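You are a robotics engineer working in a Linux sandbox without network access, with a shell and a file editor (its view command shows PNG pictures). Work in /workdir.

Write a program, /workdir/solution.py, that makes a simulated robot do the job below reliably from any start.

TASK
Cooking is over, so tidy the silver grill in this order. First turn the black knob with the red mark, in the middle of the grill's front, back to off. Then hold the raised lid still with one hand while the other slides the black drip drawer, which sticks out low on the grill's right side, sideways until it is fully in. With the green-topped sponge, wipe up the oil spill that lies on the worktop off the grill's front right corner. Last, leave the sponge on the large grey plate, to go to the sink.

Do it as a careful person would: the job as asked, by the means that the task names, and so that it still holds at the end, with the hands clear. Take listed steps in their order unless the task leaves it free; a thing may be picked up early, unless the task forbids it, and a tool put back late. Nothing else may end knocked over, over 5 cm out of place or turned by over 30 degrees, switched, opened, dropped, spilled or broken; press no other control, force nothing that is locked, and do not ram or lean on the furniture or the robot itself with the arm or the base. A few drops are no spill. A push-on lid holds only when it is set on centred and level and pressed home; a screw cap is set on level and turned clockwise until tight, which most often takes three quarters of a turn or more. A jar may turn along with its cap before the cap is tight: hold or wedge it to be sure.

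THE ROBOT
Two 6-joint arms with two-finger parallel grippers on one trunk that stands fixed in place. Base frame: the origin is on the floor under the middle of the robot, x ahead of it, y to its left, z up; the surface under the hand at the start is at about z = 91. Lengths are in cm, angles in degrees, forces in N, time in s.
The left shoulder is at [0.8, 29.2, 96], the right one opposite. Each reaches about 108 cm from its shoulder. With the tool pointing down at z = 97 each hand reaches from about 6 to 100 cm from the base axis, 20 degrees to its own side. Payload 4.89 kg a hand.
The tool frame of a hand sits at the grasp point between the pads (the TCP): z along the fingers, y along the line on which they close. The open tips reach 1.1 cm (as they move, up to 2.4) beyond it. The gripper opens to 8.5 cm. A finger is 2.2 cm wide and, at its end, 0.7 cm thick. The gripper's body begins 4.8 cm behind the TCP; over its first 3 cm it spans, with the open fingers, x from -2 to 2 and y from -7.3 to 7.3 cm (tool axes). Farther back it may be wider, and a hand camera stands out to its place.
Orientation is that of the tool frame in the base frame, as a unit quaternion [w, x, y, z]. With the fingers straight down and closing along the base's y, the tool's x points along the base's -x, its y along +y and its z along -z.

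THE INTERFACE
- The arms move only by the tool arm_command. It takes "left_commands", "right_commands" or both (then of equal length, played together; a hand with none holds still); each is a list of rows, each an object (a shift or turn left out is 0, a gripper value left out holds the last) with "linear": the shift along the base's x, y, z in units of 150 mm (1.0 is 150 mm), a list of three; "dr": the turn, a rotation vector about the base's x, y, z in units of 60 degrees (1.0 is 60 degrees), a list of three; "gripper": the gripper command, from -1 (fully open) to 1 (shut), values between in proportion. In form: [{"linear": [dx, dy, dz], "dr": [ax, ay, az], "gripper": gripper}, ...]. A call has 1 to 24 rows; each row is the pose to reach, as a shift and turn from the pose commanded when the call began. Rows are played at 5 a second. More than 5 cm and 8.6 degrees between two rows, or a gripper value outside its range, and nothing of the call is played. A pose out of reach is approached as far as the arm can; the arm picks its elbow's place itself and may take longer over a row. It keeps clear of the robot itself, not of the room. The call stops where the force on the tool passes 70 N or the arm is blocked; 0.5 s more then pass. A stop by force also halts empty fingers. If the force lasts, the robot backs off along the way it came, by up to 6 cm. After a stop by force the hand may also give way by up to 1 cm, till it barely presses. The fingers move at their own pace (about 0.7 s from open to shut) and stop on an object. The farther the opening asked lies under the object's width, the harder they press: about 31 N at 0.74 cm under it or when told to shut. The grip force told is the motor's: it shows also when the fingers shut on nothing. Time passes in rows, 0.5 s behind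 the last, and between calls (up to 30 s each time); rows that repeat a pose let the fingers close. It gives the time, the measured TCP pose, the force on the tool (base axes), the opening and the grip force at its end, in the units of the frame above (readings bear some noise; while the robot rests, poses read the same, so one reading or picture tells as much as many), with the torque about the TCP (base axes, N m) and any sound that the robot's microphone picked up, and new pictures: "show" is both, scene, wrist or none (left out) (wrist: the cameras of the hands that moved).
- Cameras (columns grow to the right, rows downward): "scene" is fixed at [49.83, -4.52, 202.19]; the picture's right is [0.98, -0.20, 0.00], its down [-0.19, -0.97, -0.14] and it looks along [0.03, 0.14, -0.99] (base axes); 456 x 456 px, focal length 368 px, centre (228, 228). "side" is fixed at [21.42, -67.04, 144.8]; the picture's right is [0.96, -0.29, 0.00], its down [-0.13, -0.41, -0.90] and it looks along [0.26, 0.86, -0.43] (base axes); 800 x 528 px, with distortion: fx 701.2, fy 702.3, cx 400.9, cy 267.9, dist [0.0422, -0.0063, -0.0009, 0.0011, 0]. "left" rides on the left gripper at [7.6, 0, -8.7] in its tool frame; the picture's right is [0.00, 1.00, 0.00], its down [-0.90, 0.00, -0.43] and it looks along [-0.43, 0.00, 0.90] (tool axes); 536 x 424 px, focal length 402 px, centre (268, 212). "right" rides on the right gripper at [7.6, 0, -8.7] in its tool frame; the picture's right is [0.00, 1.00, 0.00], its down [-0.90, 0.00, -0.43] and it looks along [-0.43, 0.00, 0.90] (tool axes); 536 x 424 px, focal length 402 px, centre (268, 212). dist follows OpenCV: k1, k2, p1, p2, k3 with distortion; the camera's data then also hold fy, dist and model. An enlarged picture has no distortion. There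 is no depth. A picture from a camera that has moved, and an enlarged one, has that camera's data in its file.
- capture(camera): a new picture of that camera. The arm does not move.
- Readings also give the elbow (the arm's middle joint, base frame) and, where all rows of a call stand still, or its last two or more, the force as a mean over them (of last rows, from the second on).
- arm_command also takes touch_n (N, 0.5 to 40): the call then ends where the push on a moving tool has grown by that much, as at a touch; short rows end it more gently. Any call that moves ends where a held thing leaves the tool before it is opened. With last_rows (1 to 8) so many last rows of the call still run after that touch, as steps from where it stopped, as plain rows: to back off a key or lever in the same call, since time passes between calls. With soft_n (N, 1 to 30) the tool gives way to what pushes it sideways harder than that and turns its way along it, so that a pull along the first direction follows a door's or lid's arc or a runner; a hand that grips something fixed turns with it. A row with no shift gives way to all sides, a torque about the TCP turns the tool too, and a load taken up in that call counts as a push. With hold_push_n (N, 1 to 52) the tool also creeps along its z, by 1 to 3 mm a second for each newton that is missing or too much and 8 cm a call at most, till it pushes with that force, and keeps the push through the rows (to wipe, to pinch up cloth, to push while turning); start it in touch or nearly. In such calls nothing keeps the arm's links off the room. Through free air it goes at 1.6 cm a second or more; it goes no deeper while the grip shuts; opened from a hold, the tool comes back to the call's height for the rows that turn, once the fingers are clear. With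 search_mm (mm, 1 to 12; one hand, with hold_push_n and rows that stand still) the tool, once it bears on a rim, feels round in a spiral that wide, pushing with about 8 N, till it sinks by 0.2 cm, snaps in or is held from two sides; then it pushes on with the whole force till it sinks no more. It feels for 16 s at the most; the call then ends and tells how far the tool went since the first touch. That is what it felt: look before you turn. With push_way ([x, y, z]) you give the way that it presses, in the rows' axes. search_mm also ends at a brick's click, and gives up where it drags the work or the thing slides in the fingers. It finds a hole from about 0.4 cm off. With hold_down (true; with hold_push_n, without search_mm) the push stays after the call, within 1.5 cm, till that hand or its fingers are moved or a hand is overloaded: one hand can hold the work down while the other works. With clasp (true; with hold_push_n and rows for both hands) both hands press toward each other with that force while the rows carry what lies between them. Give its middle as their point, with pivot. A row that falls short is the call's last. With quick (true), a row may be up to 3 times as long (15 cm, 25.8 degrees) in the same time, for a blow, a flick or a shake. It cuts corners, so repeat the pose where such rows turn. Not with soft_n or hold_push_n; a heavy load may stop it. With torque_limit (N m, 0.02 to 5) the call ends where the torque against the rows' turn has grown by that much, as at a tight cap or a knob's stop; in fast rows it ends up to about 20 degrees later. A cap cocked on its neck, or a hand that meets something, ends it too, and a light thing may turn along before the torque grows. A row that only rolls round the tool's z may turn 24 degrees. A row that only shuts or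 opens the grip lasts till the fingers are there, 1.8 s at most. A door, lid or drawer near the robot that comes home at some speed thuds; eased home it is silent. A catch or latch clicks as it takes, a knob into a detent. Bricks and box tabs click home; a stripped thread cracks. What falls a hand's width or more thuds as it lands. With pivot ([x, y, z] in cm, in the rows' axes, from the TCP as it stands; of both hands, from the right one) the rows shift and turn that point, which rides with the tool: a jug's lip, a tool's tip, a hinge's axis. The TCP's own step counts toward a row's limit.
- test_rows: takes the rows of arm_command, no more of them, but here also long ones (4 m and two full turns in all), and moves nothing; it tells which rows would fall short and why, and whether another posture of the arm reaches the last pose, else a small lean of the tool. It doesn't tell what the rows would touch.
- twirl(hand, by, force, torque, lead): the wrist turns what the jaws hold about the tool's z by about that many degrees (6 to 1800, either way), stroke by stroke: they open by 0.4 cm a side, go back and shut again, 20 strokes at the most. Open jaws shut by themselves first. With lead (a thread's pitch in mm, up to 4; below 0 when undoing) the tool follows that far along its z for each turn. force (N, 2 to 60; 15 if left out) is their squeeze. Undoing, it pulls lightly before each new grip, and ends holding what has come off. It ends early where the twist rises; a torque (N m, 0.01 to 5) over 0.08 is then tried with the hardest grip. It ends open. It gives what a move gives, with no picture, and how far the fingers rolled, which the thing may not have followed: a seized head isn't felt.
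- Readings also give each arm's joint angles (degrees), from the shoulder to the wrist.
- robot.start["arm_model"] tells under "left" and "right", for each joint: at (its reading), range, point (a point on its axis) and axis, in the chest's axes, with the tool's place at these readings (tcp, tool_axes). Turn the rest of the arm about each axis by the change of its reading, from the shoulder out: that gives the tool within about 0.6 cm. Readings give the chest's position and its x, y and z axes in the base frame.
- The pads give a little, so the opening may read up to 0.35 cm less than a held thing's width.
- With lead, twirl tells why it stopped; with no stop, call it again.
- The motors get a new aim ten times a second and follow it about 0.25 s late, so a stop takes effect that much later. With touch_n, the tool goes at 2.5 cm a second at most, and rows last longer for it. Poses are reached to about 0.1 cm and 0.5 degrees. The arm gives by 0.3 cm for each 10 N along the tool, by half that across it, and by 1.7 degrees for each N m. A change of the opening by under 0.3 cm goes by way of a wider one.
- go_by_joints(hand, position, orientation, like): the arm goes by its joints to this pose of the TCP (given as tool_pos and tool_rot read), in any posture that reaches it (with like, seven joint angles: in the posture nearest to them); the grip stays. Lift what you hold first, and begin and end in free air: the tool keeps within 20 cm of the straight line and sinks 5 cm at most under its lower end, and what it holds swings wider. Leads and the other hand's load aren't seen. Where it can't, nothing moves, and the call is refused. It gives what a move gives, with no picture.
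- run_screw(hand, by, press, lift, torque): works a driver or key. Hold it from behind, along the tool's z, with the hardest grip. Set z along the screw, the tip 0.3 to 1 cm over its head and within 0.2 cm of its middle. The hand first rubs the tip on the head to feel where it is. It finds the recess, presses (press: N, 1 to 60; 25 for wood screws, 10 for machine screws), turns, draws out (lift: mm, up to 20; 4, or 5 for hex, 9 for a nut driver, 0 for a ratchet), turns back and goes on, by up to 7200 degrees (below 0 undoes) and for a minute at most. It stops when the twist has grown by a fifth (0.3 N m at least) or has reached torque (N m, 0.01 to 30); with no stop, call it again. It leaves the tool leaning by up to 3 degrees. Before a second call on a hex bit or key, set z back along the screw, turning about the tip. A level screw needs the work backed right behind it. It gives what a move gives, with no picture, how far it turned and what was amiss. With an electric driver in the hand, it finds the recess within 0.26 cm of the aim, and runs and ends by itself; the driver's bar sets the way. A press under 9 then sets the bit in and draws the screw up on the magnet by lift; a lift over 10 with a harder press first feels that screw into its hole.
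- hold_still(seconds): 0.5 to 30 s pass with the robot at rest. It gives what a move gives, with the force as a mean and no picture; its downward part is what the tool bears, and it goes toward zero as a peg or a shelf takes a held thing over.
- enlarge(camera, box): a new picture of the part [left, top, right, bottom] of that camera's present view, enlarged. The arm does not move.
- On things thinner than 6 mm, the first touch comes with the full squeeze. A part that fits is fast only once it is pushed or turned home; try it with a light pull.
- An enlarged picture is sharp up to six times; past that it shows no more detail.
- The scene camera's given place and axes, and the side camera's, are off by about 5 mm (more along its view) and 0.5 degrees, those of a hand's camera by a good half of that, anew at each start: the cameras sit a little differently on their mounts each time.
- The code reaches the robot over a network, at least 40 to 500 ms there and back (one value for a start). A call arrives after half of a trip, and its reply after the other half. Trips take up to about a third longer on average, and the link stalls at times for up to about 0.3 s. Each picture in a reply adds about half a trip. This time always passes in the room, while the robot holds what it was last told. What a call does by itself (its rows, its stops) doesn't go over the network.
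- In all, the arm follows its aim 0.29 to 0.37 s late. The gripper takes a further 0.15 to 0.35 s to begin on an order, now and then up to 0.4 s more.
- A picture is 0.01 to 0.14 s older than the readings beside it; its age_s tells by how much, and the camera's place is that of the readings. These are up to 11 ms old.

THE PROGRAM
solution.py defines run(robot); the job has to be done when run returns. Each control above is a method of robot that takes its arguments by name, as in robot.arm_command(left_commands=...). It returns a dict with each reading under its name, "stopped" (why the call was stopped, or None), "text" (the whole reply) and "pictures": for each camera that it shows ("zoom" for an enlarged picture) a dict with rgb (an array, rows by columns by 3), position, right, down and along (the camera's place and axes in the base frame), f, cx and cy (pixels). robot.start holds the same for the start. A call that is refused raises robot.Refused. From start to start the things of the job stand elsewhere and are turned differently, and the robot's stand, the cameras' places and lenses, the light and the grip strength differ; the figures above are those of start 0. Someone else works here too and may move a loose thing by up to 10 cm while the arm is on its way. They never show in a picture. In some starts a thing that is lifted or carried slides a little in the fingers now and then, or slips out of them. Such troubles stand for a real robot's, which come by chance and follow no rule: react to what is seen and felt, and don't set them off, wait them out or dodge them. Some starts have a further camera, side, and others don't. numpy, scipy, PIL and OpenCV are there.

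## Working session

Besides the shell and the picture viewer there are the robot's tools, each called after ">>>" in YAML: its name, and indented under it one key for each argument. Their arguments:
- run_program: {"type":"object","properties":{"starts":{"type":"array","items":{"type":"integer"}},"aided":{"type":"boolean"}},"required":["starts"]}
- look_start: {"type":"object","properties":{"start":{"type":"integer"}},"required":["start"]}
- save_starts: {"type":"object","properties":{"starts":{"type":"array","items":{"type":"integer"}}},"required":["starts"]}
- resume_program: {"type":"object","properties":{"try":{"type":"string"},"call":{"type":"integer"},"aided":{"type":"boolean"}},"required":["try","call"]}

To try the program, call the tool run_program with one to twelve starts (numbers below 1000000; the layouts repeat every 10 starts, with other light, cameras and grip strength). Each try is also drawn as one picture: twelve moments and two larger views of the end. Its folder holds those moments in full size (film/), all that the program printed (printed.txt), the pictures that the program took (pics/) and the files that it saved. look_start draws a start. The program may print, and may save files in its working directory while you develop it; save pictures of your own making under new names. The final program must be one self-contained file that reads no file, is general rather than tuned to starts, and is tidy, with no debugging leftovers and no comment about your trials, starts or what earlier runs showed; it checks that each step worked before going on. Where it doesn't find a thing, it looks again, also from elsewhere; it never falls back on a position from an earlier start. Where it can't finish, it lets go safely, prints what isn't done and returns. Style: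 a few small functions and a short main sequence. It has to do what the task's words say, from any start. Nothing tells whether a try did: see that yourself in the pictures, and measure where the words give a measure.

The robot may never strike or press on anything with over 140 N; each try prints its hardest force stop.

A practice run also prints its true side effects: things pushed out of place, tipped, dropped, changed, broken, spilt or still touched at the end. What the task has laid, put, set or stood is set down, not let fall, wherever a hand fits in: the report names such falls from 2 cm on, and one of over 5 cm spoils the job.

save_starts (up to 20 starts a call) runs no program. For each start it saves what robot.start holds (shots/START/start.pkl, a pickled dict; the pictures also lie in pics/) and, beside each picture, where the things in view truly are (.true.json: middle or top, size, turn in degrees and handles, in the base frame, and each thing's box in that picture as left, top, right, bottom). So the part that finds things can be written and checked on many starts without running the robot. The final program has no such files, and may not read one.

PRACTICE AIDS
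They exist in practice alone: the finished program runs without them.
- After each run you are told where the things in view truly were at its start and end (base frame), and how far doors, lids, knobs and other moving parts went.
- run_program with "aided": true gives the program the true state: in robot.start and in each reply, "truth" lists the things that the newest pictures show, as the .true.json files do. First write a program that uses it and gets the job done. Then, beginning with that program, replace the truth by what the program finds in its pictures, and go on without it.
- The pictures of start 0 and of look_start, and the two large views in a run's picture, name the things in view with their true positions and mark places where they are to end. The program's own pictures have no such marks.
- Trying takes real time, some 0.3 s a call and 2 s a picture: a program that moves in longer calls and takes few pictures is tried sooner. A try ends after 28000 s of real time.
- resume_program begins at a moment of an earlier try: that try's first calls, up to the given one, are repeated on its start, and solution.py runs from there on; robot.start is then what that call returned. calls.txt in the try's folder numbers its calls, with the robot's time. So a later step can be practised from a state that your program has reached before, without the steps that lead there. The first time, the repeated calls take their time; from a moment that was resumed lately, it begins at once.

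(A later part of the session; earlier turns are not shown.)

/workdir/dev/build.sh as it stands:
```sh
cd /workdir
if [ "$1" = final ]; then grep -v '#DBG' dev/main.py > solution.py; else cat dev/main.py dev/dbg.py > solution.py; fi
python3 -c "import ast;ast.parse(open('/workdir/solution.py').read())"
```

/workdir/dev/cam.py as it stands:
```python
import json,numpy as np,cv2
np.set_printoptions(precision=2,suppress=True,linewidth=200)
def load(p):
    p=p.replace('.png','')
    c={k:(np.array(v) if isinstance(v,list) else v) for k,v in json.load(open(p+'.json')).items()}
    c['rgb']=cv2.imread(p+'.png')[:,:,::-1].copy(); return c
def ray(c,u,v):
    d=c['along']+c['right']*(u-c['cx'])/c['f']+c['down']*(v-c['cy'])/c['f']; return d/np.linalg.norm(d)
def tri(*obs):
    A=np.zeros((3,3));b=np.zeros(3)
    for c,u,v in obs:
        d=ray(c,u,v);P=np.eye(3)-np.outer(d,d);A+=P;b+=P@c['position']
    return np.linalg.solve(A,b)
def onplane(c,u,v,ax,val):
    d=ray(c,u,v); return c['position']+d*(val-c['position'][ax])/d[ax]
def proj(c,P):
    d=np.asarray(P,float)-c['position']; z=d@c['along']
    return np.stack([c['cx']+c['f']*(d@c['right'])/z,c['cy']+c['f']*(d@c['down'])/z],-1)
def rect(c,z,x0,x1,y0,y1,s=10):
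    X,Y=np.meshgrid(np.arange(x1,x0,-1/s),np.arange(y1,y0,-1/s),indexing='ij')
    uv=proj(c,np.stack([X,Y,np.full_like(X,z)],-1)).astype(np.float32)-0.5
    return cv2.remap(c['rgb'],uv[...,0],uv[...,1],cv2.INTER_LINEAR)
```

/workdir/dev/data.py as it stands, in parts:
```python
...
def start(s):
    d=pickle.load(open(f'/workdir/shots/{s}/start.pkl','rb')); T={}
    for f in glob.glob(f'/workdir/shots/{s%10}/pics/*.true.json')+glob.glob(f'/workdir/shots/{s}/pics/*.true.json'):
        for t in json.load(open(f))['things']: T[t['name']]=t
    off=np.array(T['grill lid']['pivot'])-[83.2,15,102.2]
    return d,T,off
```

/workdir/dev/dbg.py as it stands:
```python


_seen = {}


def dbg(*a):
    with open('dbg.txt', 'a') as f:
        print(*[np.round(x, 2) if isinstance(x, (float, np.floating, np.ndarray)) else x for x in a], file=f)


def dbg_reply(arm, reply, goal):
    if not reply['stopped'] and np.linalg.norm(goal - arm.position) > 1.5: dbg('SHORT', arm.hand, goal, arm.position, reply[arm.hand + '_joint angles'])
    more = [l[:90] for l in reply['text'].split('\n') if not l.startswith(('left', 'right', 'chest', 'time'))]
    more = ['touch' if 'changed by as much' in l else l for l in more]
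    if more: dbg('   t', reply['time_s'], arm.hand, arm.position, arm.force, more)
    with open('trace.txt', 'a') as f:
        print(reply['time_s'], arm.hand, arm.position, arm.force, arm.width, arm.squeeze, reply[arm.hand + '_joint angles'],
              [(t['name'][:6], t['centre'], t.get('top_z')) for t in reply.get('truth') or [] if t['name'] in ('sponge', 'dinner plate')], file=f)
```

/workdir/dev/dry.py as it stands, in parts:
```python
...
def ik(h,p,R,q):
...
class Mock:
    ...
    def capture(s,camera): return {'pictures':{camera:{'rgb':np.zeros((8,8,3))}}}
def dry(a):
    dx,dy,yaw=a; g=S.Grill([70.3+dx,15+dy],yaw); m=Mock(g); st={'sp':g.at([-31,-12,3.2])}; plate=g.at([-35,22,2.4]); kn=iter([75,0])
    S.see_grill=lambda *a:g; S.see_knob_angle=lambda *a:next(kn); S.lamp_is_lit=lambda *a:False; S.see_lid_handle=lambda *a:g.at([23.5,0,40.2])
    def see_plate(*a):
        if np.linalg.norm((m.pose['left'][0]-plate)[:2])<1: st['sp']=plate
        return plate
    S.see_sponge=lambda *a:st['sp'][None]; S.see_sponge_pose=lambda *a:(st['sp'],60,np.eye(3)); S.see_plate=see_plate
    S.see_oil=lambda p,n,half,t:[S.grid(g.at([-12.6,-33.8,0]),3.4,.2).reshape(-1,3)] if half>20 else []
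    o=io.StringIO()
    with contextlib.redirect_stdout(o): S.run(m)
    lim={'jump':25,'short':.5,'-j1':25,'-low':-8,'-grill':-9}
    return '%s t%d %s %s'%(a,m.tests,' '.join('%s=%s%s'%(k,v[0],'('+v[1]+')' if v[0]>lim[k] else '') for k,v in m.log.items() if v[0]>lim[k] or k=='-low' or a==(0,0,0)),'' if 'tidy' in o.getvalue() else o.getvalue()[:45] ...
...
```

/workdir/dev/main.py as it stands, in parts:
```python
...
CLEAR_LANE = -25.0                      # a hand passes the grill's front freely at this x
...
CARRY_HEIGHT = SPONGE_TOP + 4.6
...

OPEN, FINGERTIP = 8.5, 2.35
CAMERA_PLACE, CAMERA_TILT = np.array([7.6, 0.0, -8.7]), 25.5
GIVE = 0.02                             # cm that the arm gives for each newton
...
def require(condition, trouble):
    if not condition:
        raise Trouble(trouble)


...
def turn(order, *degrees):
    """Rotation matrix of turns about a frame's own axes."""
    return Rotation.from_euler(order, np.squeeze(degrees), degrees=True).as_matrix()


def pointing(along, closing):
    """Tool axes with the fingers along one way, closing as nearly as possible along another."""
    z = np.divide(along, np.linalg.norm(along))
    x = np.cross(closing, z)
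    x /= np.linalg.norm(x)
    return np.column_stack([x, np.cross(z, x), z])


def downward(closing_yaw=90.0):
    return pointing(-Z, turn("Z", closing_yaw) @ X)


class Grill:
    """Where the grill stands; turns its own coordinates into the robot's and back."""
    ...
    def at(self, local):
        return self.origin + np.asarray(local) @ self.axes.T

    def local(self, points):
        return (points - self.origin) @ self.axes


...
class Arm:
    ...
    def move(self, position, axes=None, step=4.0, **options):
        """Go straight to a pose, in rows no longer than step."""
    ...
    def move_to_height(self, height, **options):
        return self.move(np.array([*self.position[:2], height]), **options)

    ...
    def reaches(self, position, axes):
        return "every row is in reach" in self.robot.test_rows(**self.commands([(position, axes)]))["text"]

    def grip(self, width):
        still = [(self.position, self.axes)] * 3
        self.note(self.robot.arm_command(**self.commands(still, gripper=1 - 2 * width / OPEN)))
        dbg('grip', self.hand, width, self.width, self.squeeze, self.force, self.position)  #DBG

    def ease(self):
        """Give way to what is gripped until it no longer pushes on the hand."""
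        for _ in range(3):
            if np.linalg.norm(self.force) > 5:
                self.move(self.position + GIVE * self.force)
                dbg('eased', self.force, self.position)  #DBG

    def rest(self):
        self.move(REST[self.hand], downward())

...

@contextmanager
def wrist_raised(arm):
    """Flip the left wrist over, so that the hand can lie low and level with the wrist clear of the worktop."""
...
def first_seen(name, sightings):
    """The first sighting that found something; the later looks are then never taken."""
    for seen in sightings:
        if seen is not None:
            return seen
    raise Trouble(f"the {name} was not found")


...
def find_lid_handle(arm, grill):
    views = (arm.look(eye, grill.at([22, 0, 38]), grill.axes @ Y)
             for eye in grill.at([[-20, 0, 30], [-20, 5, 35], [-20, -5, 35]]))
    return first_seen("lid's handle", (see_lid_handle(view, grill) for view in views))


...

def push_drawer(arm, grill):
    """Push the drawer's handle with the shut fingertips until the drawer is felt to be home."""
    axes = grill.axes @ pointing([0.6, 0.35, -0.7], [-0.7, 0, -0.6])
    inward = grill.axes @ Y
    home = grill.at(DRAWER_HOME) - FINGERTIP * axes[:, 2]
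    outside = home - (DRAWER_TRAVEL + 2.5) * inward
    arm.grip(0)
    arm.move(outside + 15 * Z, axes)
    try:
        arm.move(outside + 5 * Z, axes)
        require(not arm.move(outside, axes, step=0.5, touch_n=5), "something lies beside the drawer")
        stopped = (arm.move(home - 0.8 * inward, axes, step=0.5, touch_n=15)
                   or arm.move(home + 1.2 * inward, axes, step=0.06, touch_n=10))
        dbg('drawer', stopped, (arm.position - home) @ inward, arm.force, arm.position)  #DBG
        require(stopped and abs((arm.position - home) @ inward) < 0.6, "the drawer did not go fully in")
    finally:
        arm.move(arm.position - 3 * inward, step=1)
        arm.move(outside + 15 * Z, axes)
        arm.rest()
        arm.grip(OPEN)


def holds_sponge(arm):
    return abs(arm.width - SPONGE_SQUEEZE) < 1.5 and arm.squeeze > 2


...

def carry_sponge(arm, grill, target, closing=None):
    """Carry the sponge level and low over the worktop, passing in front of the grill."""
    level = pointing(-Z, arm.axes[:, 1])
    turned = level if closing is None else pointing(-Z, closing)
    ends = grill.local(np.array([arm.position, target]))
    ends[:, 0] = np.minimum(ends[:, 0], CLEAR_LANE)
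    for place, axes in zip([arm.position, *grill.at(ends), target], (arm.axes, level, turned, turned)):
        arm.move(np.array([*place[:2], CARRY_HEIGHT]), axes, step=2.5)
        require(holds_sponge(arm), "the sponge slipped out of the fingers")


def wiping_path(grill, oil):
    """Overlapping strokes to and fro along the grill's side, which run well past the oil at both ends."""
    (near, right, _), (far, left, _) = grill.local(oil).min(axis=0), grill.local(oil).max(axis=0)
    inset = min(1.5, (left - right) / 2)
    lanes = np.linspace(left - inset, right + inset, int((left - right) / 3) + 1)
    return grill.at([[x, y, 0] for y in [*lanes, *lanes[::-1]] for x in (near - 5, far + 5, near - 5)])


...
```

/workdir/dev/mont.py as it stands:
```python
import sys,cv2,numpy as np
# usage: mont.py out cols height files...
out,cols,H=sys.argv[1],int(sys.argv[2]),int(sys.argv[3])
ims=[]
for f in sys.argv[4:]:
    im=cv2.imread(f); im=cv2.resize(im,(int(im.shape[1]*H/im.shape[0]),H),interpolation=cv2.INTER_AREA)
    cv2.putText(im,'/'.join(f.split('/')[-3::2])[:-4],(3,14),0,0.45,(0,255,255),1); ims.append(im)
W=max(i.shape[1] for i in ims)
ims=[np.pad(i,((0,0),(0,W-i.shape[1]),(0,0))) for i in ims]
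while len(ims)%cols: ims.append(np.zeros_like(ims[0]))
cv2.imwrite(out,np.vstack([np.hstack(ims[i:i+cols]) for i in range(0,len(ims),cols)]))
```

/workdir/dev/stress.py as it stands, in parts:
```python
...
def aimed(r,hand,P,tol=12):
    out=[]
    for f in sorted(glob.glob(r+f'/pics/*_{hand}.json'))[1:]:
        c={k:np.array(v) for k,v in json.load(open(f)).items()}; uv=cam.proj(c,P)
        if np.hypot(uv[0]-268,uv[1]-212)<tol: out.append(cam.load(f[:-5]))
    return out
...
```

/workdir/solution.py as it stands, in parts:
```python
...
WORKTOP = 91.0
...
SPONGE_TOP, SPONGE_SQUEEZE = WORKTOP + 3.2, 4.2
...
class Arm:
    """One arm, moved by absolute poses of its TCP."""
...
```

```bash
cd /workdir; cat > /tmp/t.py <<'E'
import sys,re,glob; sys.path[:0]=['/workdir/dev','/workdir']
from dry import *
print(np.array(kin.M['left']['range']).T)
for j1 in (20,0,-20,-38,-50,-60):
    P,Q,pts,ax=kin.fk('left',[j1,0,0,100,60,90,0]); print(j1,pts[:4].ravel(),ax[:2].ravel())
for r in sorted(glob.glob('runs/018_*')):
    a=np.array([eval(re.findall(r'\[[^\]]*,[^\]]*\]',l)[0]) for l in open(r+'/trace.txt') if ' left ' in l]); print(r[-1],a[a[:,0].argmin()],end=' | ')
print()
for p in ([66,-21,94],[71,-21,94],[76,-21,94],[81,-6,94]):
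    q=[22,-8.9,0,68.5,59.6,90,22]; P=kin.fk('left',q)[0]
    for t in np.linspace(0,1,30): q,e=ik('left',P+t*(p-P),S.downward(0),q)
    print(p,q,e)
print('j1 over the plate: rows y, columns x = 27..47')
for y in (30,35,40,45,50,55,60,65):
    print(y,[int(kin.ik('left',np.array([x,y,95.]),S.downward(90),[-20,0,0,120,30,90,-20])[0][0]) for x in (27,32,37,42,47)])
E
python3 /tmp/t.py; cat runs/007_*/printed.txt | tail -5 | cut -c1-300; tail -4 runs/007_*/trace.txt 2>/dev/null| cut -c1-200
```

```text
[[-170.  -95.    0.    2.  -66. -170. -175.]
 [ 170.  112.    0.  164.  273.  170.  175.]]
20 [  6.   42.   96.    1.3  29.   96.    1.3  29.   96.    5.8  41.3 138.5] [ 0.   0.  -1.   0.3  0.9  0. ]
0 [  6.   42.   96.    6.   28.2  96.    6.   28.2  96.    6.   41.3 138.5] [ 0.  0. -1. -0.  1.  0.]
-20 [  6.   42.   96.   10.7  29.   96.   10.7  29.   96.    6.2  41.3 138.5] [ 0.   0.  -1.  -0.3  0.9  0. ]
-38 [  6.   42.   96.   14.5  31.1  96.   14.5  31.1  96.    6.4  41.4 138.5] [ 0.   0.  -1.  -0.6  0.8  0. ]
-50 [  6.   42.   96.   16.6  33.1  96.   16.6  33.1  96.    6.5  41.5 138.5] [ 0.   0.  -1.  -0.8  0.6  0. ]
-60 [  6.   42.   96.   18.   35.1  96.   18.   35.1  96.    6.6  41.6 138.5] [ 0.   0.  -1.  -0.9  0.5  0. ]
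0 [ -4.2 -23.9   0.  131.5 107.7  90.  -94.2] | 8 [-44.3 -21.4   0.  135.3 113.9  90.   45.5] | 6 [-13.4 -37.    0.  137.2 100.3  89.4  76.2] | 4 [  8.2 -15.    0.   92.4 111.2  73.4  94. ] | 9 [ -4.4 -27.5   0.  118.3  90.9  90.   85.8] | 1 [ -4.9 -24.9   0.  132.  106.8  90.2 -94.2] | 8 [-43.7 -23.5   0.  131.3 107.9  89.7  46.2] | 5 [ -26.9   -7.8    0.   120.4  112.3   90.  -116.9] | 5 [ -26.4   -9.7    0.   122.3  112.9   89.9 -116.6] | 2 [ -4.5 -20.5   0.  135.2 114.7  90.3 -95. ] | 7 [-19.2 -10.5   0.  122.6 112.   90.   71.1] | 3 [-36.3 -23.    0.  131.  108.   90.   53.9] | 
[66, -21, 94] [ 37.5  59.8   0.   28.9  88.8  90.  -52.5] 0.013154277062308727
[71, -21, 94] [ 35.5  74.4   0.    2.   75.2  89.9 -54.5] 2.1271370843659008
[76, -21, 94] [ 33.4  76.2   0.    2.   77.9  89.4 -56.5] 5.518847678408292
[81, -6, 94] [ 24.   67.5   0.   13.9  81.3  90.  -66. ] 0.011534783729942395
j1 over the plate: rows y, columns x = 27..47
30 [-3, -3, -2, -2, -1]
35 [-18, -14, -12, -10, -9]
40 [-33, -26, -21, -18, -16]
45 [-47, -37, -31, -26, -23]
50 [-57, -46, -39, -33, -29]
55 [-64, -54, -46, -40, -35]
60 [-69, -59, -52, -46, -41]
65 [-73, -64, -56, -50, -45]
touch 134.4 [53.16, -16.34, 100.09] [-0.4, 0.1, 0.2] 4.25 0.0 [([43.0, 6.4, 92.6], 94.2)] ['the right upper arm leant on something, up to 65 N', 'hardest press of base, trunk or arm so far: 104 N', 'stops so far: 22', 'stopped in row 3 (right hand): the arm was blocked (upper ar']
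STOP stopped in row 4 (left hand): the arm was blocked (forearm on something outside); the commanded pose is now the measured one
wiped 135.7 [55.98, -16.42, 100.16] [-0.5, 0.6, -0.2] 4.25 0.1 [([43.0, 6.4, 92.6], 94.2)] ['the right upper arm leant on something, up to 74 N', 'hardest press of base, trunk or arm so far: 104 N', 'stops so far: 23', 'stopped in row 4 (left hand): the arm was blocked (forearm o']
STOP stopped in row 2 (right hand): the arm was blocked (upper arm on something outside); the commanded pose is now the measured one
back 139.2 [55.35, -16.5, 102.88] [0.4, 0.4, 0.9] 4.25 0.1 [([43.0, 6.4, 92.6], 94.2)] ['the right upper arm leant on something, up to 77 N', 'hardest press of base, trunk or arm so far: 104 N', 'stops so far: 24', 'stopped in row 2 (right hand): the arm was blocked (upper ar']
```

```bash
cd /workdir; ls runs/018_start148/film | tr '\n' ' '; F=$(ls runs/018_start148/pics/*_right.png | tail -3 | head -1); python3 dev/mont.py pics/a.png 3 480 $F shots/0/pics/000_side.png shots/0/pics/000_scene.png
```

```text
00_0s.png 01_21s.png 02_43s.png 03_69s.png 04_88s.png 05_105s.png 06_123s.png 07_151s.png 08_183s.png 09_229s.png 10_275s.png 11_321s.png 
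```

View /workdir/pics/a.png

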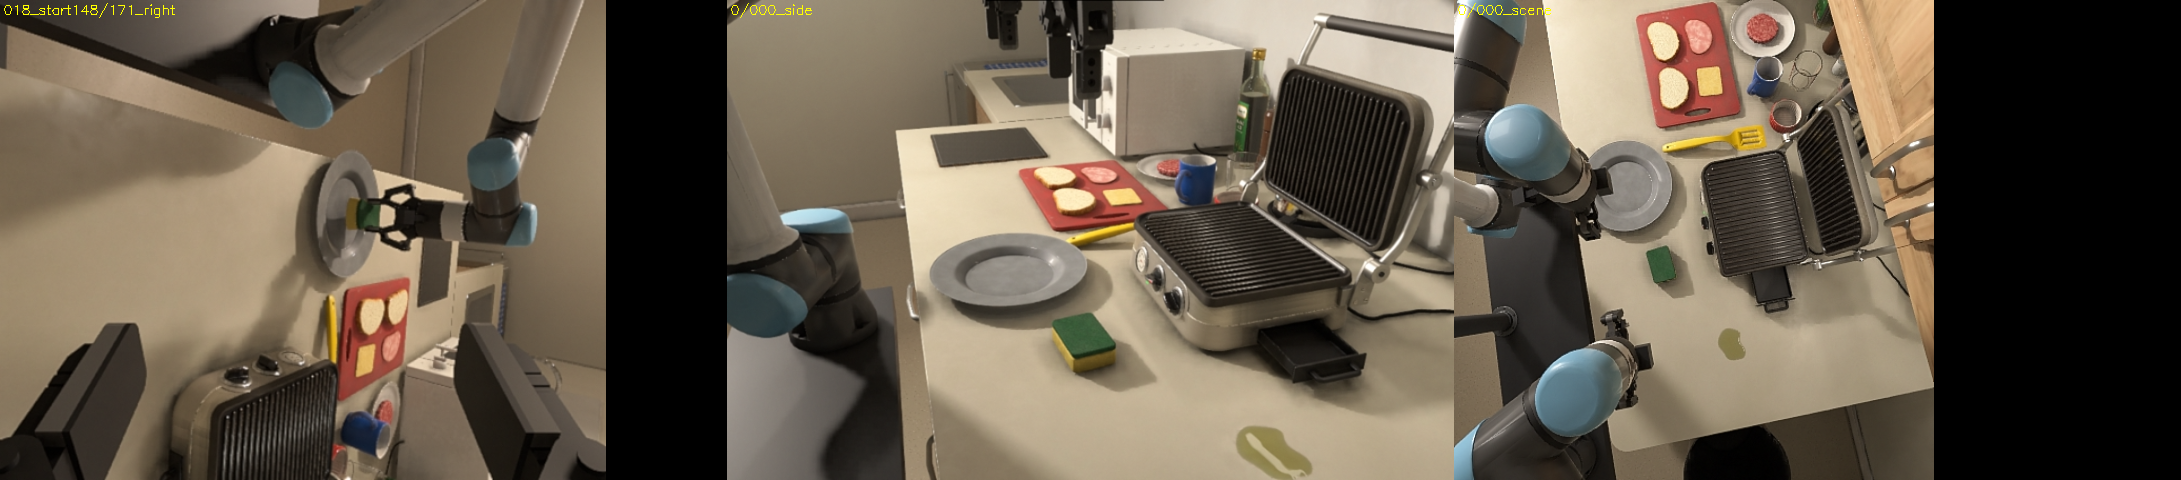

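```bash
cd /workdir
cp dev/main.py dev/main_024.py; cat > /tmp/t.py <<'E'
import sys,re,glob; sys.path[:0]=['/workdir/dev','/workdir']
from dry import *
def maxx(y,z,R):
    q=[15,-14,0,75,60,90,15]; P,Q=kin.fk('left',q)[:2]; w=Rot.from_matrix(R@Q.T).as_rotvec()
    for t in np.linspace(0,1,20): q,e=ik('left',P+t*([90,y,z]-P),Rot.from_rotvec(t*w).as_matrix()@Q,q)
    for x in np.r_[92:104:2,104:125:.25]:
        q,e=ik('left',np.array([x,y,z]),R,q)
        if e>.15: return x-.25+.7
for y in (26,31,36,41,46,53):
    print(y,'bar dip16,10,6,3',[float(maxx(y,131.3,S.turn('Y',d)@S.pointing(S.X,S.Z))) for d in (16,10,6,3)],'yawed',[float(maxx(y,131.3,S.turn('ZY',a,10)@S.pointing(S.X,S.Z))) for a in (-10,10)],'strut 0,-8',[float(maxx(y,128.3,S.turn('Y',d)@S.pointing(S.X,S.Y))) for d in (0,-8)])
import cam,cv2
from stress import aimed
g=S.Grill([75.3,25],0); c=aimed('/workdir/runs/024_start8','left',g.at([22,0,38]))[1]; im=cv2.resize(c['rgb'],None,fx=2,fy=2,interpolation=cv2.INTER_CUBIC)
for y in (0,11,14,16,18,20):
    u,v=cam.proj(c,g.at([23.6,y,40.2]))*2; cv2.circle(im,(int(u),int(v)),3,(255,0,0),-1); cv2.putText(im,str(y),(int(u)-8,int(v)+40),0,.5,(255,0,0),1)
s=cv2.imread('shots/0/pics/000_side.png')[0:330,500:800]
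cv2.imwrite('pics/a.png',np.hstack([im[100:700,450:,::-1],cv2.resize(s,(545,600),interpolation=cv2.INTER_CUBIC)]))
E
OMP_NUM_THREADS=1 python3 /tmp/t.py
```

```text
26 bar dip16,10,6,3 [107.2, 107.7, 107.95, 107.95] yawed [108.2, 106.45] strut 0,-8 [108.95, 108.2]
31 bar dip16,10,6,3 [107.95, 108.7, 108.95, 108.95] yawed [108.95, 107.7] strut 0,-8 [109.7, 108.95]
36 bar dip16,10,6,3 [108.45, 109.2, 109.45, 109.45] yawed [109.2, 108.45] strut 0,-8 [110.2, 109.45]
41 bar dip16,10,6,3 [108.7, 109.45, 109.7, 109.7] yawed [109.2, 108.95] strut 0,-8 [110.45, 109.7]
46 bar dip16,10,6,3 [108.7, 109.45, 109.45, 109.7] yawed [108.95, 109.2] strut 0,-8 [110.45, 109.7]
53 bar dip16,10,6,3 [108.2, 108.7, 108.95, 108.95] yawed [107.95, 108.7] strut 0,-8 [109.7, 108.95]
```

View /workdir/pics/a.png

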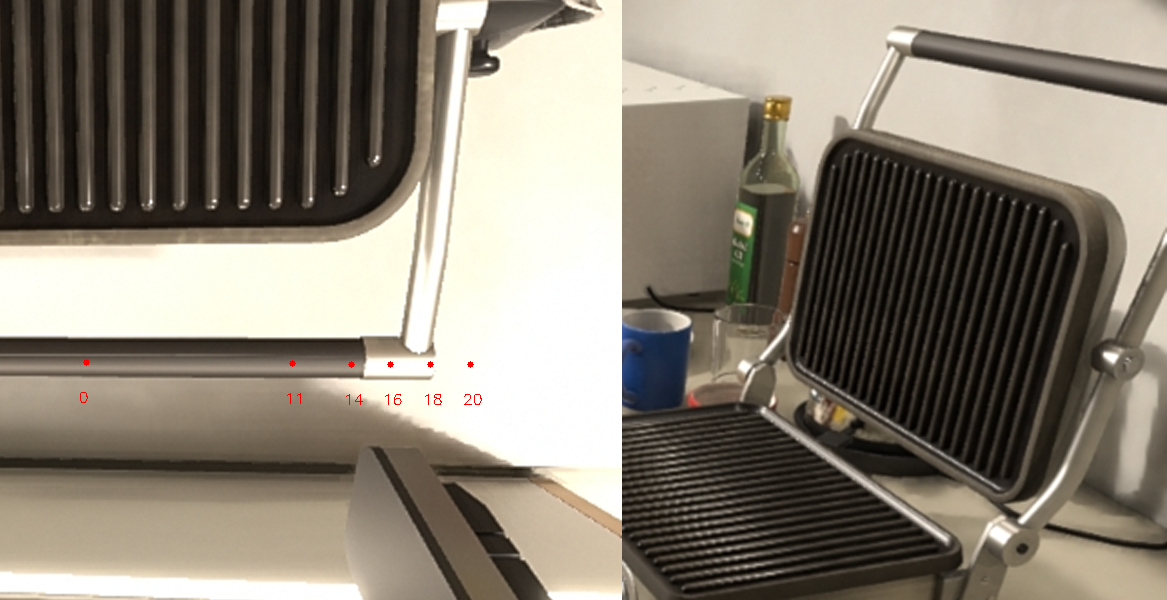

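```bash
cd /workdir; python3 - <<'E'
p='/workdir/dev/main.py'; s=open(p).read()
def rep(a,b):
    global s
    assert s.count(a)==1,a
    s=s.replace(a,b)
i=s.index('@contextmanager\ndef lid_held'); j=s.index('def push_drawer')
s=s[:i]+'''def handle_grips(grill, handle):
    """Poses that pinch the lid's handle; each needs less reach than the last: farther left, flatter, shallower."""
    for aside, dip, short in ((0, 16, 1.1), (4, 14, 1.1), (8, 12, 1.1), (12, 12, 1.5), (12, 11, 2.0), (13, 10, 2.4)):
        axes = grill.axes @ turn("Y", dip) @ pointing(X, Z)
        yield handle + aside * grill.axes @ Y - short * axes[:, 2], axes


@contextmanager
def lid_held(arm, grill):
    """Hold the lid by its handle bar, as near to its middle as the arm reaches."""
    grips = handle_grips(grill, find_lid_handle(arm, grill))
    hold, axes = first_seen("way to the lid's handle",
                            ((hold, axes) for hold, axes in grips if arm.reaches(hold + 0.3 * axes[:, 2], axes)))
    arm.grip(5.0)
    arm.move(hold - 21 * axes[:, 2], axes)
    try:
        arm.move(hold - 8 * axes[:, 2], axes, step=2.5)
        require(not arm.move(hold, axes, step=0.5, touch_n=5), "the hand met the lid too soon")
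        arm.grip(0)
        require(1.6 < arm.width < 2.8, "the lid's handle is not between the fingers")
        arm.ease()
        yield
    finally:
        arm.grip(5.0)
        arm.move(hold - 24 * axes[:, 2], axes, step=2.5)
        arm.rest()
        arm.grip(OPEN)


'''+s[j:]
i=s.index('def carry_sponge'); j=s.index('def wiping_path')
s=s[:i]+'''def carrying_axes(place, closing):
    """Fingers down; far to the left they lean, or the shoulder's housing would swing into the worktop."""
    beyond = np.clip(place @ SWING_NORMAL - SWING_LIMIT, 0, 0.45 * HAND_LENGTH)
    return pointing(beyond * SWING_NORMAL - HAND_LENGTH * Z, closing)


def carry_sponge(arm, grill, target, closing=None):
    """Carry the sponge low over the worktop, passing in front of the grill."""
    held = arm.axes[:, 1]
    turned = held if closing is None else closing
    ends = grill.local(np.array([arm.position, target]))
    ends[:, 0] = np.minimum(ends[:, 0], CLEAR_LANE)
    arm.move_to_height(CARRY_HEIGHT, step=2.5)
    for place, way in zip([*grill.at(ends), target], (held, turned, turned)):
        require(holds_sponge(arm), "the sponge slipped out of the fingers")
        arm.move(np.array([*place[:2], CARRY_HEIGHT]), carrying_axes(place, way), step=2.5)
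    require(holds_sponge(arm), "the sponge slipped out of the fingers")


'''+s[j:]
rep('''OPEN, FINGERTIP = 8.5, 2.35
''','''OPEN, FINGERTIP, HAND_LENGTH = 8.5, 2.35, HL
SWING_NORMAL, SWING_LIMIT = np.array([-0.545, 0.839, 0.0]), 18.7      # a plane that the left wrist stays right of
''')
import sys; sys.path.insert(0,'/workdir/dev'); import kin, numpy as np
P,Q,pts,ax=kin.fk('left',[22,-8.9,0,68.5,59.6,90,22]); print(P,pts[4:].round(1),ax[4:].round(2))
s=s.replace('2.35, HL','2.35, %.1f'%(pts[5][2]-P[2]))
open(p,'w').write(s)
E
grep -n HAND_LENGTH dev/main.py | head -1; sh dev/build.sh; sed -i 's/plate=g.at(\[-35,22,2.4\])/plate=g.at([-38,29,2.4])/' dev/dry.py; OMP_NUM_THREADS=1 python3 dev/dry.py '[(0,0,0),(0,5,0),(0,10,0),(0,15,0),(5,10,0),(5,20,0),(15,0,0),(15,5,0),(15,15,0),(16,15,0),(16.7,15,0)]'
```

```text
[ 35.51098581  15.62716876 133.6141003 ] [[ 31.   31.1 157.8]
 [ 26.2  19.4 157.8]
 [ 35.5  15.6 147.8]] [[-0.37 -0.93 -0.  ]
 [ 0.93 -0.37 -0.  ]
 [ 0.   -0.    1.  ]]
28:OPEN, FINGERTIP, HAND_LENGTH = 8.5, 2.35, 24.2
(0, 0, 0) t1 jump=13.5 short=0.0 -j1=33.4(l:carry_sponge) -low=-10.2 -grill=-9.2 
(0, 5, 0) t1 -j1=33.5(l:put_down) -low=-10.2 
(0, 10, 0) t1 -j1=34.4(l:put_down) -low=-10.2 
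(0, 15, 0) t1 -j1=39.3(l:put_down) -low=-10.2 
(5, 10, 0) t1 -j1=33.6(l:carry_sponge) -low=-10.2 
(5, 20, 0) t1 -j1=40.4(l:put_down) -low=-10.2 
(15, 0, 0) t5 jump=27.3(l:find_lid_handle) short=8.1(l:wipe) -low=-10.2 
(15, 5, 0) t4 short=5.8(l:wipe) -j1=28.3(l:carry_sponge) -low=-10.2 
(15, 15, 0) t2 -j1=33.3(l:put_down) -low=-10.2 
(16, 15, 0) t4 -j1=33.3(l:carry_sponge) -low=-10.2 
(16.7, 15, 0) t6 short=1.6(l:wipe) -j1=33.3(l:carry_sponge) -low=-10.2 
```

```bash
cd /workdir; cat > dev/reachfaults.py <<'E'

_SP = [(43.0, 6.4), (34.2, 1.5), (34.4, 2.2), (45.0, 5.7), (39.4, 2.4), (53.5, 18.9), (36.7, 1.8), (47.1, 12.6), (51.6, 18.0), (45.2, 8.3)]
_run, _grips, _path = run, handle_grips, wiping_path
SCEN = {5: dict(err=1.3), 6: dict(skip=5, swing=-6), 2: dict(skip=4, far=10), 8: dict(skip=3)}
F = {}


def handle_grips(grill, handle):
    return list(_grips(grill, handle + F.get('err', 0) * np.array([.94, 0, -.34])))[F.get('skip', 0):]


def wiping_path(grill, oil):
    path = _path(grill, oil); path[1::3, 0] += F.get('far', 0)
    return path


def run(robot):
    global SWING_LIMIT
    T = {t['name']: np.array(t['centre']) for t in robot.start['truth']}
    F.update(SCEN[int(np.argmin(np.linalg.norm(np.array(_SP) - T['sponge'][:2], axis=1)))])
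    SWING_LIMIT = F.get('swing', SWING_LIMIT)
    print(F)
    _run(robot)
E
sh dev/build.sh; cat dev/reachfaults.py >> solution.py
```

```text
(no output)
```

>>> run_program:
  starts: [5,6,2,8]
  aided: true

```text
start 5: the program ran to its end; ended at 274 s after 133 calls; force stops 0; side effects: none; picture: runs/025_start5/film.png
truly, at the start (base frame, cm): function dial middle [72.2, 30.1, 95.7], turned to 80.5 degrees (shut 0.0, open 80.0); grill lid middle [105.1, 30.0, 120.4], turned to 90.0 degrees (shut 0.0, open 90.0); drip drawer middle [87.0, 9.8, 92.9], slid to 9.0 (shut 0.0, open 9.5); sponge middle [53.5, 18.9, 92.6]; dinner plate middle [47.3, 48.1, 92.2], turned -171.0 degrees
truly, at the end (base frame, cm): function dial middle [72.2, 30.1, 95.7], turned to -0.0 degrees (shut 0.0, open 80.0); grill lid middle [105.1, 30.0, 120.4], turned to 90.0 degrees (shut 0.0, open 90.0); drip drawer middle [87.0, 18.8, 92.9], slid to 0.0 (shut 0.0, open 9.5); sponge middle [47.4, 48.2, 93.2]; dinner plate middle [47.3, 48.1, 92.2], turned -171.0 degrees
truly, parts that move: function dial turns from 0 (shut) to 80 (open) degrees: 80.5 at the start, -0.1 to 80.5 on the way, -0 at the end; grill lid turns from 0 (shut) to 90 (open) degrees: 90 at the start, 90 to 90 on the way, 90 at the end; drip drawer slides from 0 (shut) to 95 (open) mm: 90 at the start, -0 to 90 on the way, 0 at the end; heat dial turns from 0 (shut) to 216 (open) degrees: 216 at the start, 216 to 216 on the way, 216 at the end; upper grill plate turns from 0 (shut) to 21 (open) degrees: 3.7 at the start, 1.2 to 3.7 on the way, 1.2 at the end; top right drawer unit drawer slides from 0 (shut) to 475 (open) mm: 0 at the start, 0 to 0 on the way, 0 at the end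; middle cabinet drawer slides from 0 (shut) to 475 (open) mm: 0 at the start, 0 to 0 on the way, 0 at the end; second right drawer unit drawer slides from 0 (shut) to 475 (open) mm: 0 at the start, 0 to 0 on the way, 0 at the end
{'err': 1.3}
The grill is tidy.

start 6: the program ran to its end; ended at 267 s after 129 calls; force stops 0; side effects: none; picture: runs/025_start6/film.png
truly, at the start (base frame, cm): function dial middle [57.2, 15.2, 95.7], turned to 80.5 degrees (shut 0.0, open 80.0); grill lid middle [90.1, 15.0, 120.4], turned to 90.0 degrees (shut 0.0, open 90.0); drip drawer middle [72.0, -5.2, 92.9], slid to 9.0 (shut 0.0, open 9.5); sponge middle [36.7, 1.8, 92.6]; dinner plate middle [32.2, 33.6, 92.2], turned -98.0 degrees
truly, at the end (base frame, cm): function dial middle [57.2, 15.2, 95.7], turned to 0.0 degrees (shut 0.0, open 80.0); grill lid middle [90.1, 15.0, 120.4], turned to 90.0 degrees (shut 0.0, open 90.0); drip drawer middle [72.0, 3.8, 92.9], slid to 0.0 (shut 0.0, open 9.5); sponge middle [30.8, 35.4, 93.2]; dinner plate middle [32.2, 33.6, 92.2], turned -98.0 degrees
truly, parts that move: function dial turns from 0 (shut) to 80 (open) degrees: 80.5 at the start, 0 to 80.5 on the way, 0 at the end; grill lid turns from 0 (shut) to 90 (open) degrees: 90 at the start, 90 to 90 on the way, 90 at the end; drip drawer slides from 0 (shut) to 95 (open) mm: 90 at the start, -0 to 90 on the way, 0 at the end; heat dial turns from 0 (shut) to 216 (open) degrees: 216 at the start, 216 to 216 on the way, 216 at the end; upper grill plate turns from 0 (shut) to 21 (open) degrees: 3.7 at the start, 1.3 to 3.7 on the way, 1.3 at the end; kettle switch turns from 0 (shut) to 14 (open) degrees: 0 at the start, 0 to 0 on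 the way, 0 at the end; kettle lid turns from 0 (shut) to 82 (open) degrees: -0 at the start, -0 to -0 on the way, -0 at the end
{'skip': 5, 'swing': -6}
The grill is tidy.

start 2: the program ran to its end; ended at 308 s after 130 calls; force stops 0; side effects: none; picture: runs/025_start2/film.png
truly, at the start (base frame, cm): function dial middle [57.2, 15.1, 95.7], turned to 80.5 degrees (shut 0.0, open 80.0); grill lid middle [90.1, 15.0, 120.4], turned to 90.0 degrees (shut 0.0, open 90.0); drip drawer middle [72.0, -5.2, 92.9], slid to 9.0 (shut 0.0, open 9.5); sponge middle [34.4, 2.2, 92.6]; dinner plate middle [37.0, 31.0, 92.2], turned -90.0 degrees
truly, at the end (base frame, cm): function dial middle [57.2, 15.2, 95.7], turned to 0.0 degrees (shut 0.0, open 80.0); grill lid middle [90.1, 15.0, 120.4], turned to 90.0 degrees (shut 0.0, open 90.0); drip drawer middle [72.0, 3.8, 92.9], slid to 0.0 (shut 0.0, open 9.5); sponge middle [36.9, 31.2, 93.2]; dinner plate middle [37.0, 31.0, 92.2], turned -90.0 degrees
truly, parts that move: function dial turns from 0 (shut) to 80 (open) degrees: 80.5 at the start, 0 to 80.5 on the way, 0 at the end; grill lid turns from 0 (shut) to 90 (open) degrees: 90 at the start, 90 to 90 on the way, 90 at the end; drip drawer slides from 0 (shut) to 95 (open) mm: 90 at the start, -0 to 90 on the way, 0 at the end; heat dial turns from 0 (shut) to 216 (open) degrees: 216 at the start, 216 to 216 on the way, 216 at the end; upper grill plate turns from 0 (shut) to 21 (open) degrees: 3.7 at the start, 1.1 to 3.7 on the way, 1.1 at the end; top right drawer unit drawer slides from 0 (shut) to 475 (open) mm: 0 at the start, 0 to 0 on the way, 0 at the end; middle cabinet drawer slides from 0 (shut) to 475 (open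) mm: 0 at the start, 0 to 0 on the way, 0 at the end; wall cupboard light button slides from 0 (shut) to 2 (open) mm: -0 at the start, -0 to -0 on the way, -0 at the end
{'skip': 4, 'far': 10}
The grill is tidy.

start 8: the program ran to its end; ended at 323 s after 147 calls; force stops 0; side effects: none; picture: runs/025_start8/film.png
truly, at the start (base frame, cm): function dial middle [62.2, 25.2, 95.7], turned to 80.5 degrees (shut 0.0, open 80.0); grill lid middle [95.1, 25.0, 120.4], turned to 90.0 degrees (shut 0.0, open 90.0); drip drawer middle [77.0, 4.8, 92.9], slid to 9.0 (shut 0.0, open 9.5); sponge middle [51.6, 18.0, 92.6]; dinner plate middle [37.2, 53.5, 92.2], turned -90.0 degrees
truly, at the end (base frame, cm): function dial middle [62.2, 25.2, 95.7], turned to 0.0 degrees (shut 0.0, open 80.0); grill lid middle [95.1, 25.0, 120.4], turned to 90.0 degrees (shut 0.0, open 90.0); drip drawer middle [77.0, 13.8, 92.9], slid to 0.0 (shut 0.0, open 9.5); sponge middle [34.0, 52.9, 93.3]; dinner plate middle [37.2, 53.5, 92.2], turned -90.0 degrees
truly, parts that move: function dial turns from 0 (shut) to 80 (open) degrees: 80.5 at the start, 0 to 80.5 on the way, 0 at the end; grill lid turns from 0 (shut) to 90 (open) degrees: 90 at the start, 90 to 90 on the way, 90 at the end; drip drawer slides from 0 (shut) to 95 (open) mm: 90 at the start, -0 to 90 on the way, 0 at the end; heat dial turns from 0 (shut) to 216 (open) degrees: 216 at the start, 216 to 216 on the way, 216 at the end; upper grill plate turns from 0 (shut) to 21 (open) degrees: 3.7 at the start, 1.1 to 3.7 on the way, 1.1 at the end; top right drawer unit drawer slides from 0 (shut) to 475 (open) mm: 0 at the start, 0 to 0 on the way, 0 at the end; kettle lid turns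 from 0 (shut) to 82 (open) degrees: -0 at the start, -0 to -0 on the way, -0 at the end; left wall cupboard door turns from 0 (shut) to 108 (open) degrees: 0 at the start, 0 to 0 on the way, 0 at the end
{'skip': 3}
The grill is tidy.
```

```bash
cd /workdir; for r in runs/025_*; do echo $r; grep -A4 '^handle' $r/dbg.txt | grep -E 'handle|left 0|eased|touch'; grep -E '^(SHORT|TROUBLE|wiped)' $r/dbg.txt | sed -n '1p;$p' | cut -c1-150; tail -4 $r/dbg.txt | head -2; done; grep ' left ' runs/025_start2/trace.txt | awk '$1>195' | head -22 | tail -9 | cut -c1-75
```

```text
runs/025_start2
handle 0.42 0.04 20.4 [ 94.02  15.   131.16]
grip left 0 2.2 31.1 [4.9 0.4 2.9] [ 92.08  27.06 131.52]
eased [-1.8  1.4  0.4] [ 92.09  27.06 131.52]
SHORT left [ 75.5  -16.4   94.81] [ 74.1  -16.29  94.21] [31.9, 72.9, 0.0, 2.6, 75.7, 89.8, -58.0]
wiped [ 50.1  -16.36  94.05] [3.6 0.2 6.9] 7.6 [ 0.01 -0.   -1.  ]
   t 295.1 left [36.9  31.26 95.36] [-0.3  0.   1.6] ['touch']
grip left 8.5 8.51 0.0 [ 0.9 -0.6 -0.1] [36.89 31.26 95.31]
runs/025_start5
handle 0.42 0.02 19.6 [108.74  30.1  131.31]
grip left 0 2.15 40.7 [3.6 0.7 2.8] [108.49  42.26 131.25]
   t 143.2 right [85.9   9.85 94.02] [-0.4 -2.4 -0.7] ['touch']
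wiped [65.22 -0.76 94.06] [ 3.6 -0.3  6.3] 7.5 [ 0.01 -0.   -1.  ]
wiped [65.22 -0.76 94.06] [ 3.6 -0.3  6.3] 7.5 [ 0.01 -0.   -1.  ]
   t 262.6 left [47.44 48.54 95.44] [0.7 0.6 1.4] ['touch']
grip left 8.5 8.54 0.0 [-0.1 -0.1  0.2] [47.43 48.53 95.4 ]
runs/025_start6
handle 0.45 0.03 20.3 [ 93.97  14.92 131.18]
grip left 0 2.24 26.5 [ 2.5  0.2 -0.3] [ 91.63  27.97 131.58]
   t 137.1 right [70.63 -5.12 94.03] [ 0.7 -2.7  0. ] ['touch']
wiped [ 50.03 -16.26  93.89] [ 3.4 -0.7  7.4] 7.4 [ 0.01 -0.01 -1.  ]
wiped [ 50.03 -16.26  93.89] [ 3.4 -0.7  7.4] 7.4 [ 0.01 -0.01 -1.  ]
   t 256.1 left [31.52 34.38 95.65] [-0.2  1.6  2.3] ['touch']
grip left 8.5 8.51 0.0 [ 0.2 -0.1  0.4] [31.54 34.35 95.58]
runs/025_start8
handle 0.47 -0.01 20.9 [ 99.37  25.1  131.07]
grip left 0 2.17 24.1 [-5.3  0.   0.3] [ 97.98  36.94 131.37]
eased [ 1.7 -1.3 -0.1] [ 97.96  36.94 131.38]
wiped [55.16 -6.77 94.01] [3.3 0.5 6.2] 7.4 [ 0.01 -0.01 -1.  ]
wiped [55.16 -6.77 94.01] [3.3 0.5 6.2] 7.4 [ 0.01 -0.01 -1.  ]
   t 311.2 left [37.15 52.64 95.48] [0.9 0.5 2. ] ['touch']
grip left 8.5 8.52 0.0 [ 0.2 -0.1  0.6] [37.14 52.64 95.43]
238.5 left [ 69.64 -21.23  94.06] [-3.3 -0.1  7.5] 4.47 7.9 [36.2, 73.3, 0.
242.2 left [ 50.05 -21.14  94.1 ] [3.5 0.4 6.6] 4.42 7.5 [45.2, 40.7, 0.0, 
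243.6 left [ 49.71 -21.21  94.08] [3.4 0.5 6.9] 4.42 7.3 [45.4, 40.5, 0.0, 
247.3 left [ 69.69 -21.14  94.03] [-3.6 -1.2  6.4] 4.5 8.3 [36.1, 72.8, 0.0
251.1 left [ 50.1  -21.12  94.06] [3.9 0.5 5.9] 4.45 7.7 [45.1, 40.7, 0.0, 
252.7 left [ 49.6  -18.99  94.06] [ 0.9 -3.4  6.8] 4.5 7.7 [44.1, 37.8, 0.0
256.8 left [ 72.09 -18.58  94.02] [-3.3 -0.7  7.9] 4.5 8.0 [33.9, 72.8, 0.0
260.8 left [ 50.08 -18.81  94.05] [ 3.2 -0.2  7.4] 4.5 7.6 [43.9, 38.0, 0.0
262.3 left [ 49.58 -16.51  94.01] [ 0.8 -3.6  7.2] 4.5 8.2 [42.7, 35.0, 0.0
```

```bash
cd /workdir; grep ' left ' runs/025_start8/trace.txt | tail -9 | cut -c1-125; grep -E '^(pose|grip left 4.2)' runs/025_start8/dbg.txt; cat > /tmp/t.py <<'E'
import sys,glob; sys.path[:0]=['/workdir/dev']
import cam,cv2,numpy as np
ims=[]
for r,P in (('025_start8',[37,53,96]),('024_start8',[37,53,96])):
  for f in sorted(glob.glob(f'runs/{r}/pics/*_right.png'))[-3::2]:
    c=cam.load(f); u,v=cam.proj(c,P).astype(int); ims.append(cv2.resize(c['rgb'][v-55:v+55,u-50:u+50,::-1],None,fx=3.5,fy=3.5,interpolation=cv2.INTER_CUBIC))
cv2.imwrite('pics/a.png',np.hstack(ims))
E
python3 /tmp/t.py
```

```text
292.7 left [50.34 10.64 98.61] [-0.2 -0.2 -1.5] 4.31 5.5 [21.0, 8.8, 0.0, 104.0, 112.7, 90.0, 111.2] [('sponge', [50.4, 10.9,
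294.0 left [50.52 10.71 98.82] [-0.8 -0.7  0. ] 4.31 5.2 [20.8, 8.8, 0.0, 103.6, 112.4, 90.0, 111.1] [('sponge', [50.5, 11.0,
297.9 left [50.52 10.71 98.81] [ 0.3  0.4 -0.6] 4.31 5.8 [20.8, 8.8, 0.0, 103.6, 112.4, 90.0, 111.1] [('sponge', [50.5, 11.0,
299.2 left [50.52 10.71 98.81] [-0.3  0.5 -1. ] 4.31 5.5 [20.8, 8.8, 0.0, 103.6, 112.4, 90.0, 111.1] [('sponge', [50.5, 11.0,
303.9 left [37.27 53.01 98.76] [0.  0.  0.1] 4.31 5.2 [-33.9, -20.3, 0.0, 130.4, 110.1, 102.2, 56.9] [('sponge', [37.0, 53.7,
305.2 left [37.27 52.77 98.83] [-0.2  1.   0.4] 4.31 5.6 [-33.4, -20.4, 0.0, 130.3, 109.8, 102.4, 57.4] [('sponge', [37.0, 53
311.2 left [37.15 52.64 95.48] [0.9 0.5 2. ] 4.35 6.2 [-33.4, -18.3, 0.0, 134.3, 116.0, 102.3, 57.4] [('sponge', [36.9, 53.3,
315.8 left [ 37.15  52.58 109.02] [-0.4  0.1  0.5] 8.52 0.0 [-33.3, -23.9, 0.0, 117.0, 92.9, 102.3, 57.9] [('sponge', [34.0, 
319.6 left [ 36.02  20.01 134.1 ] [-0.8  1.  -0.6] 8.52 0.0 [15.0, -11.8, 0.0, 70.0, 58.4, 89.9, 15.0] [('sponge', [34.0, 52.
pose [ 51.25  17.63  94.28 138.91  -1.91   0.34] 0.01
pose [ 5.1680e+01  1.7580e+01  9.4200e+01  1.3945e+02  6.0000e-02 -2.0000e-01] 0.01
grip left 4.2 4.37 7.4 [-0.1  0.5  4.9] [51.66 17.56 94.42]
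pose [ 47.27   9.72  94.27 -40.82  -1.82   0.21] 0.01
pose [ 47.74   9.66  94.28 139.44  -0.56  -0.14] 0.0
grip left 4.2 4.39 7.7 [-0.2  0.6  4.8] [47.85  9.61 94.35]
```

View /workdir/pics/a.png

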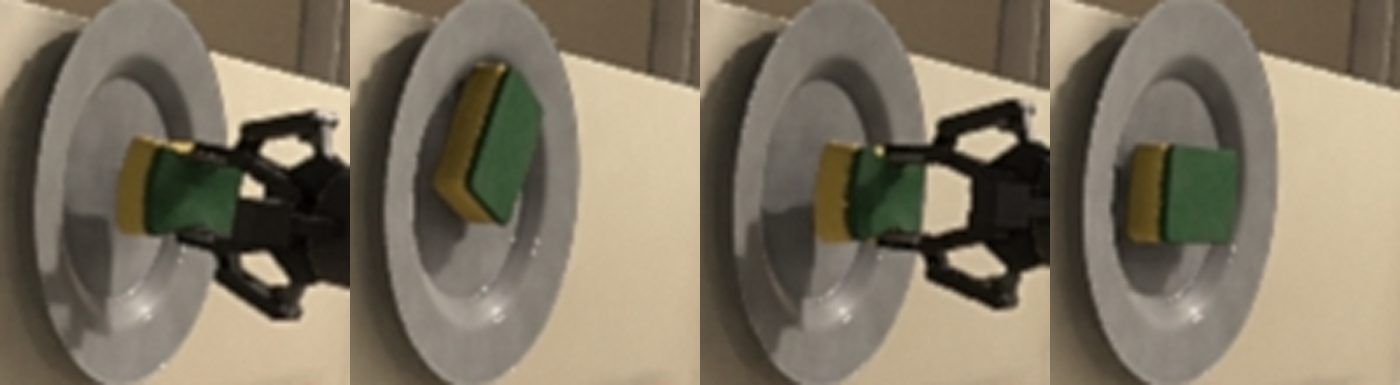

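```bash
cd /workdir; tail -13 runs/025_start8/calls.txt | cut -c1-60; sh dev/build.sh; cat >> solution.py <<'E'


def run(robot):
    arm = Arm(robot, "left")
    def tell(w):
        t = [t for t in robot.capture(camera="right")['truth'] if t['name'] == 'sponge'][0]
        print(w, arm.position, arm.width, arm.force, t['centre'], t.get('top_z'))
    arm.move_to_height(SPONGE_TOP, step=0.3, touch_n=3); tell('down')
    arm.grip(OPEN); tell('open')
    arm.move_to_height(WORKTOP + 18, step=2); tell('up')
E
```

```text
135 299.2 s arm_command
136 303.9 s arm_command
137 305.2 s arm_command
138 307.3 s arm_command
139 307.5 s capture
140 311.2 s arm_command
141 313.3 s arm_command
142 315.8 s arm_command
143 319.6 s arm_command
144 321.1 s arm_command
145 321.3 s capture
146 322.9 s arm_command
147 323.1 s capture
```

>>> resume_program:
  try: "025_start8"
  call: 139
  aided: true

```text
start 8: the program ran to its end; ended at 317 s after 6 calls; force stops 0; side effects: none; picture: runs/026_start8/film.png
truly, at the start (base frame, cm): function dial middle [62.2, 25.2, 95.7], turned to 80.5 degrees (shut 0.0, open 80.0); grill lid middle [95.1, 25.0, 120.4], turned to 90.0 degrees (shut 0.0, open 90.0); drip drawer middle [77.0, 4.8, 92.9], slid to 9.0 (shut 0.0, open 9.5); sponge middle [51.6, 18.0, 92.6]; dinner plate middle [37.2, 53.5, 92.2], turned -90.0 degrees
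truly, at the end (base frame, cm): function dial middle [62.2, 25.2, 95.7], turned to 0.0 degrees (shut 0.0, open 80.0); grill lid middle [95.1, 25.0, 120.4], turned to 90.0 degrees (shut 0.0, open 90.0); drip drawer middle [77.0, 13.8, 92.9], slid to 0.0 (shut 0.0, open 9.5); sponge middle [36.0, 54.1, 93.2]; dinner plate middle [37.2, 53.5, 92.2], turned -90.0 degrees; bread slice middle [61.2, 68.1, 92.8]; high heat spatula middle [70.0, 49.5, 92.6], turned 177.0 degrees; plastic board middle [67.0, 76.0, 91.5], turned -90.0 degrees; cheese slice middle [72.5, 68.5, 92.3]; bread slice middle [61.0, 83.7, 92.8]; heat dial middle [62.2, 18.0, 95.6], turned to 216.0 degrees (shut 0.0, open 216.0)
truly, parts that move: function dial turns from 0 (shut) to 80 (open) degrees: 80.5 at the start, 0 to 80.5 on the way, 0 at the end; grill lid turns from 0 (shut) to 90 (open) degrees: 90 at the start, 90 to 90 on the way, 90 at the end; drip drawer slides from 0 (shut) to 95 (open) mm: 90 at the start, -0 to 90 on the way, 0 at the end; heat dial turns from 0 (shut) to 216 (open) degrees: 216 at the start, 216 to 216 on the way, 216 at the end; upper grill plate turns from 0 (shut) to 21 (open) degrees: 3.7 at the start, 1.1 to 3.7 on the way, 1.1 at the end; top right drawer unit drawer slides from 0 (shut) to 475 (open) mm: 0 at the start, 0 to 0 on the way, 0 at the end; kettle switch turns from 0 (shut) to 14 (open) degrees: 0 at the start, 0 to 0 on the way, 0 at the end; kettle lid turns from 0 (shut) to 82 (open) degrees: -0 at the start, -0 to -0 on the way, -0 at the end
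down [37.14 52.65 95.49] 4.35 [0.1 0.5 1.6] [36.9, 53.3, 93.5] 95.6
open [37.13 52.65 95.44] 8.52 [ 0.  -0.4 -0.2] [36.0, 53.6, 93.6] 95.6
up [ 37.1   52.58 109.04] 8.52 [ 0.  -0.5  0.2] [36.0, 54.1, 93.2] 94.8
```

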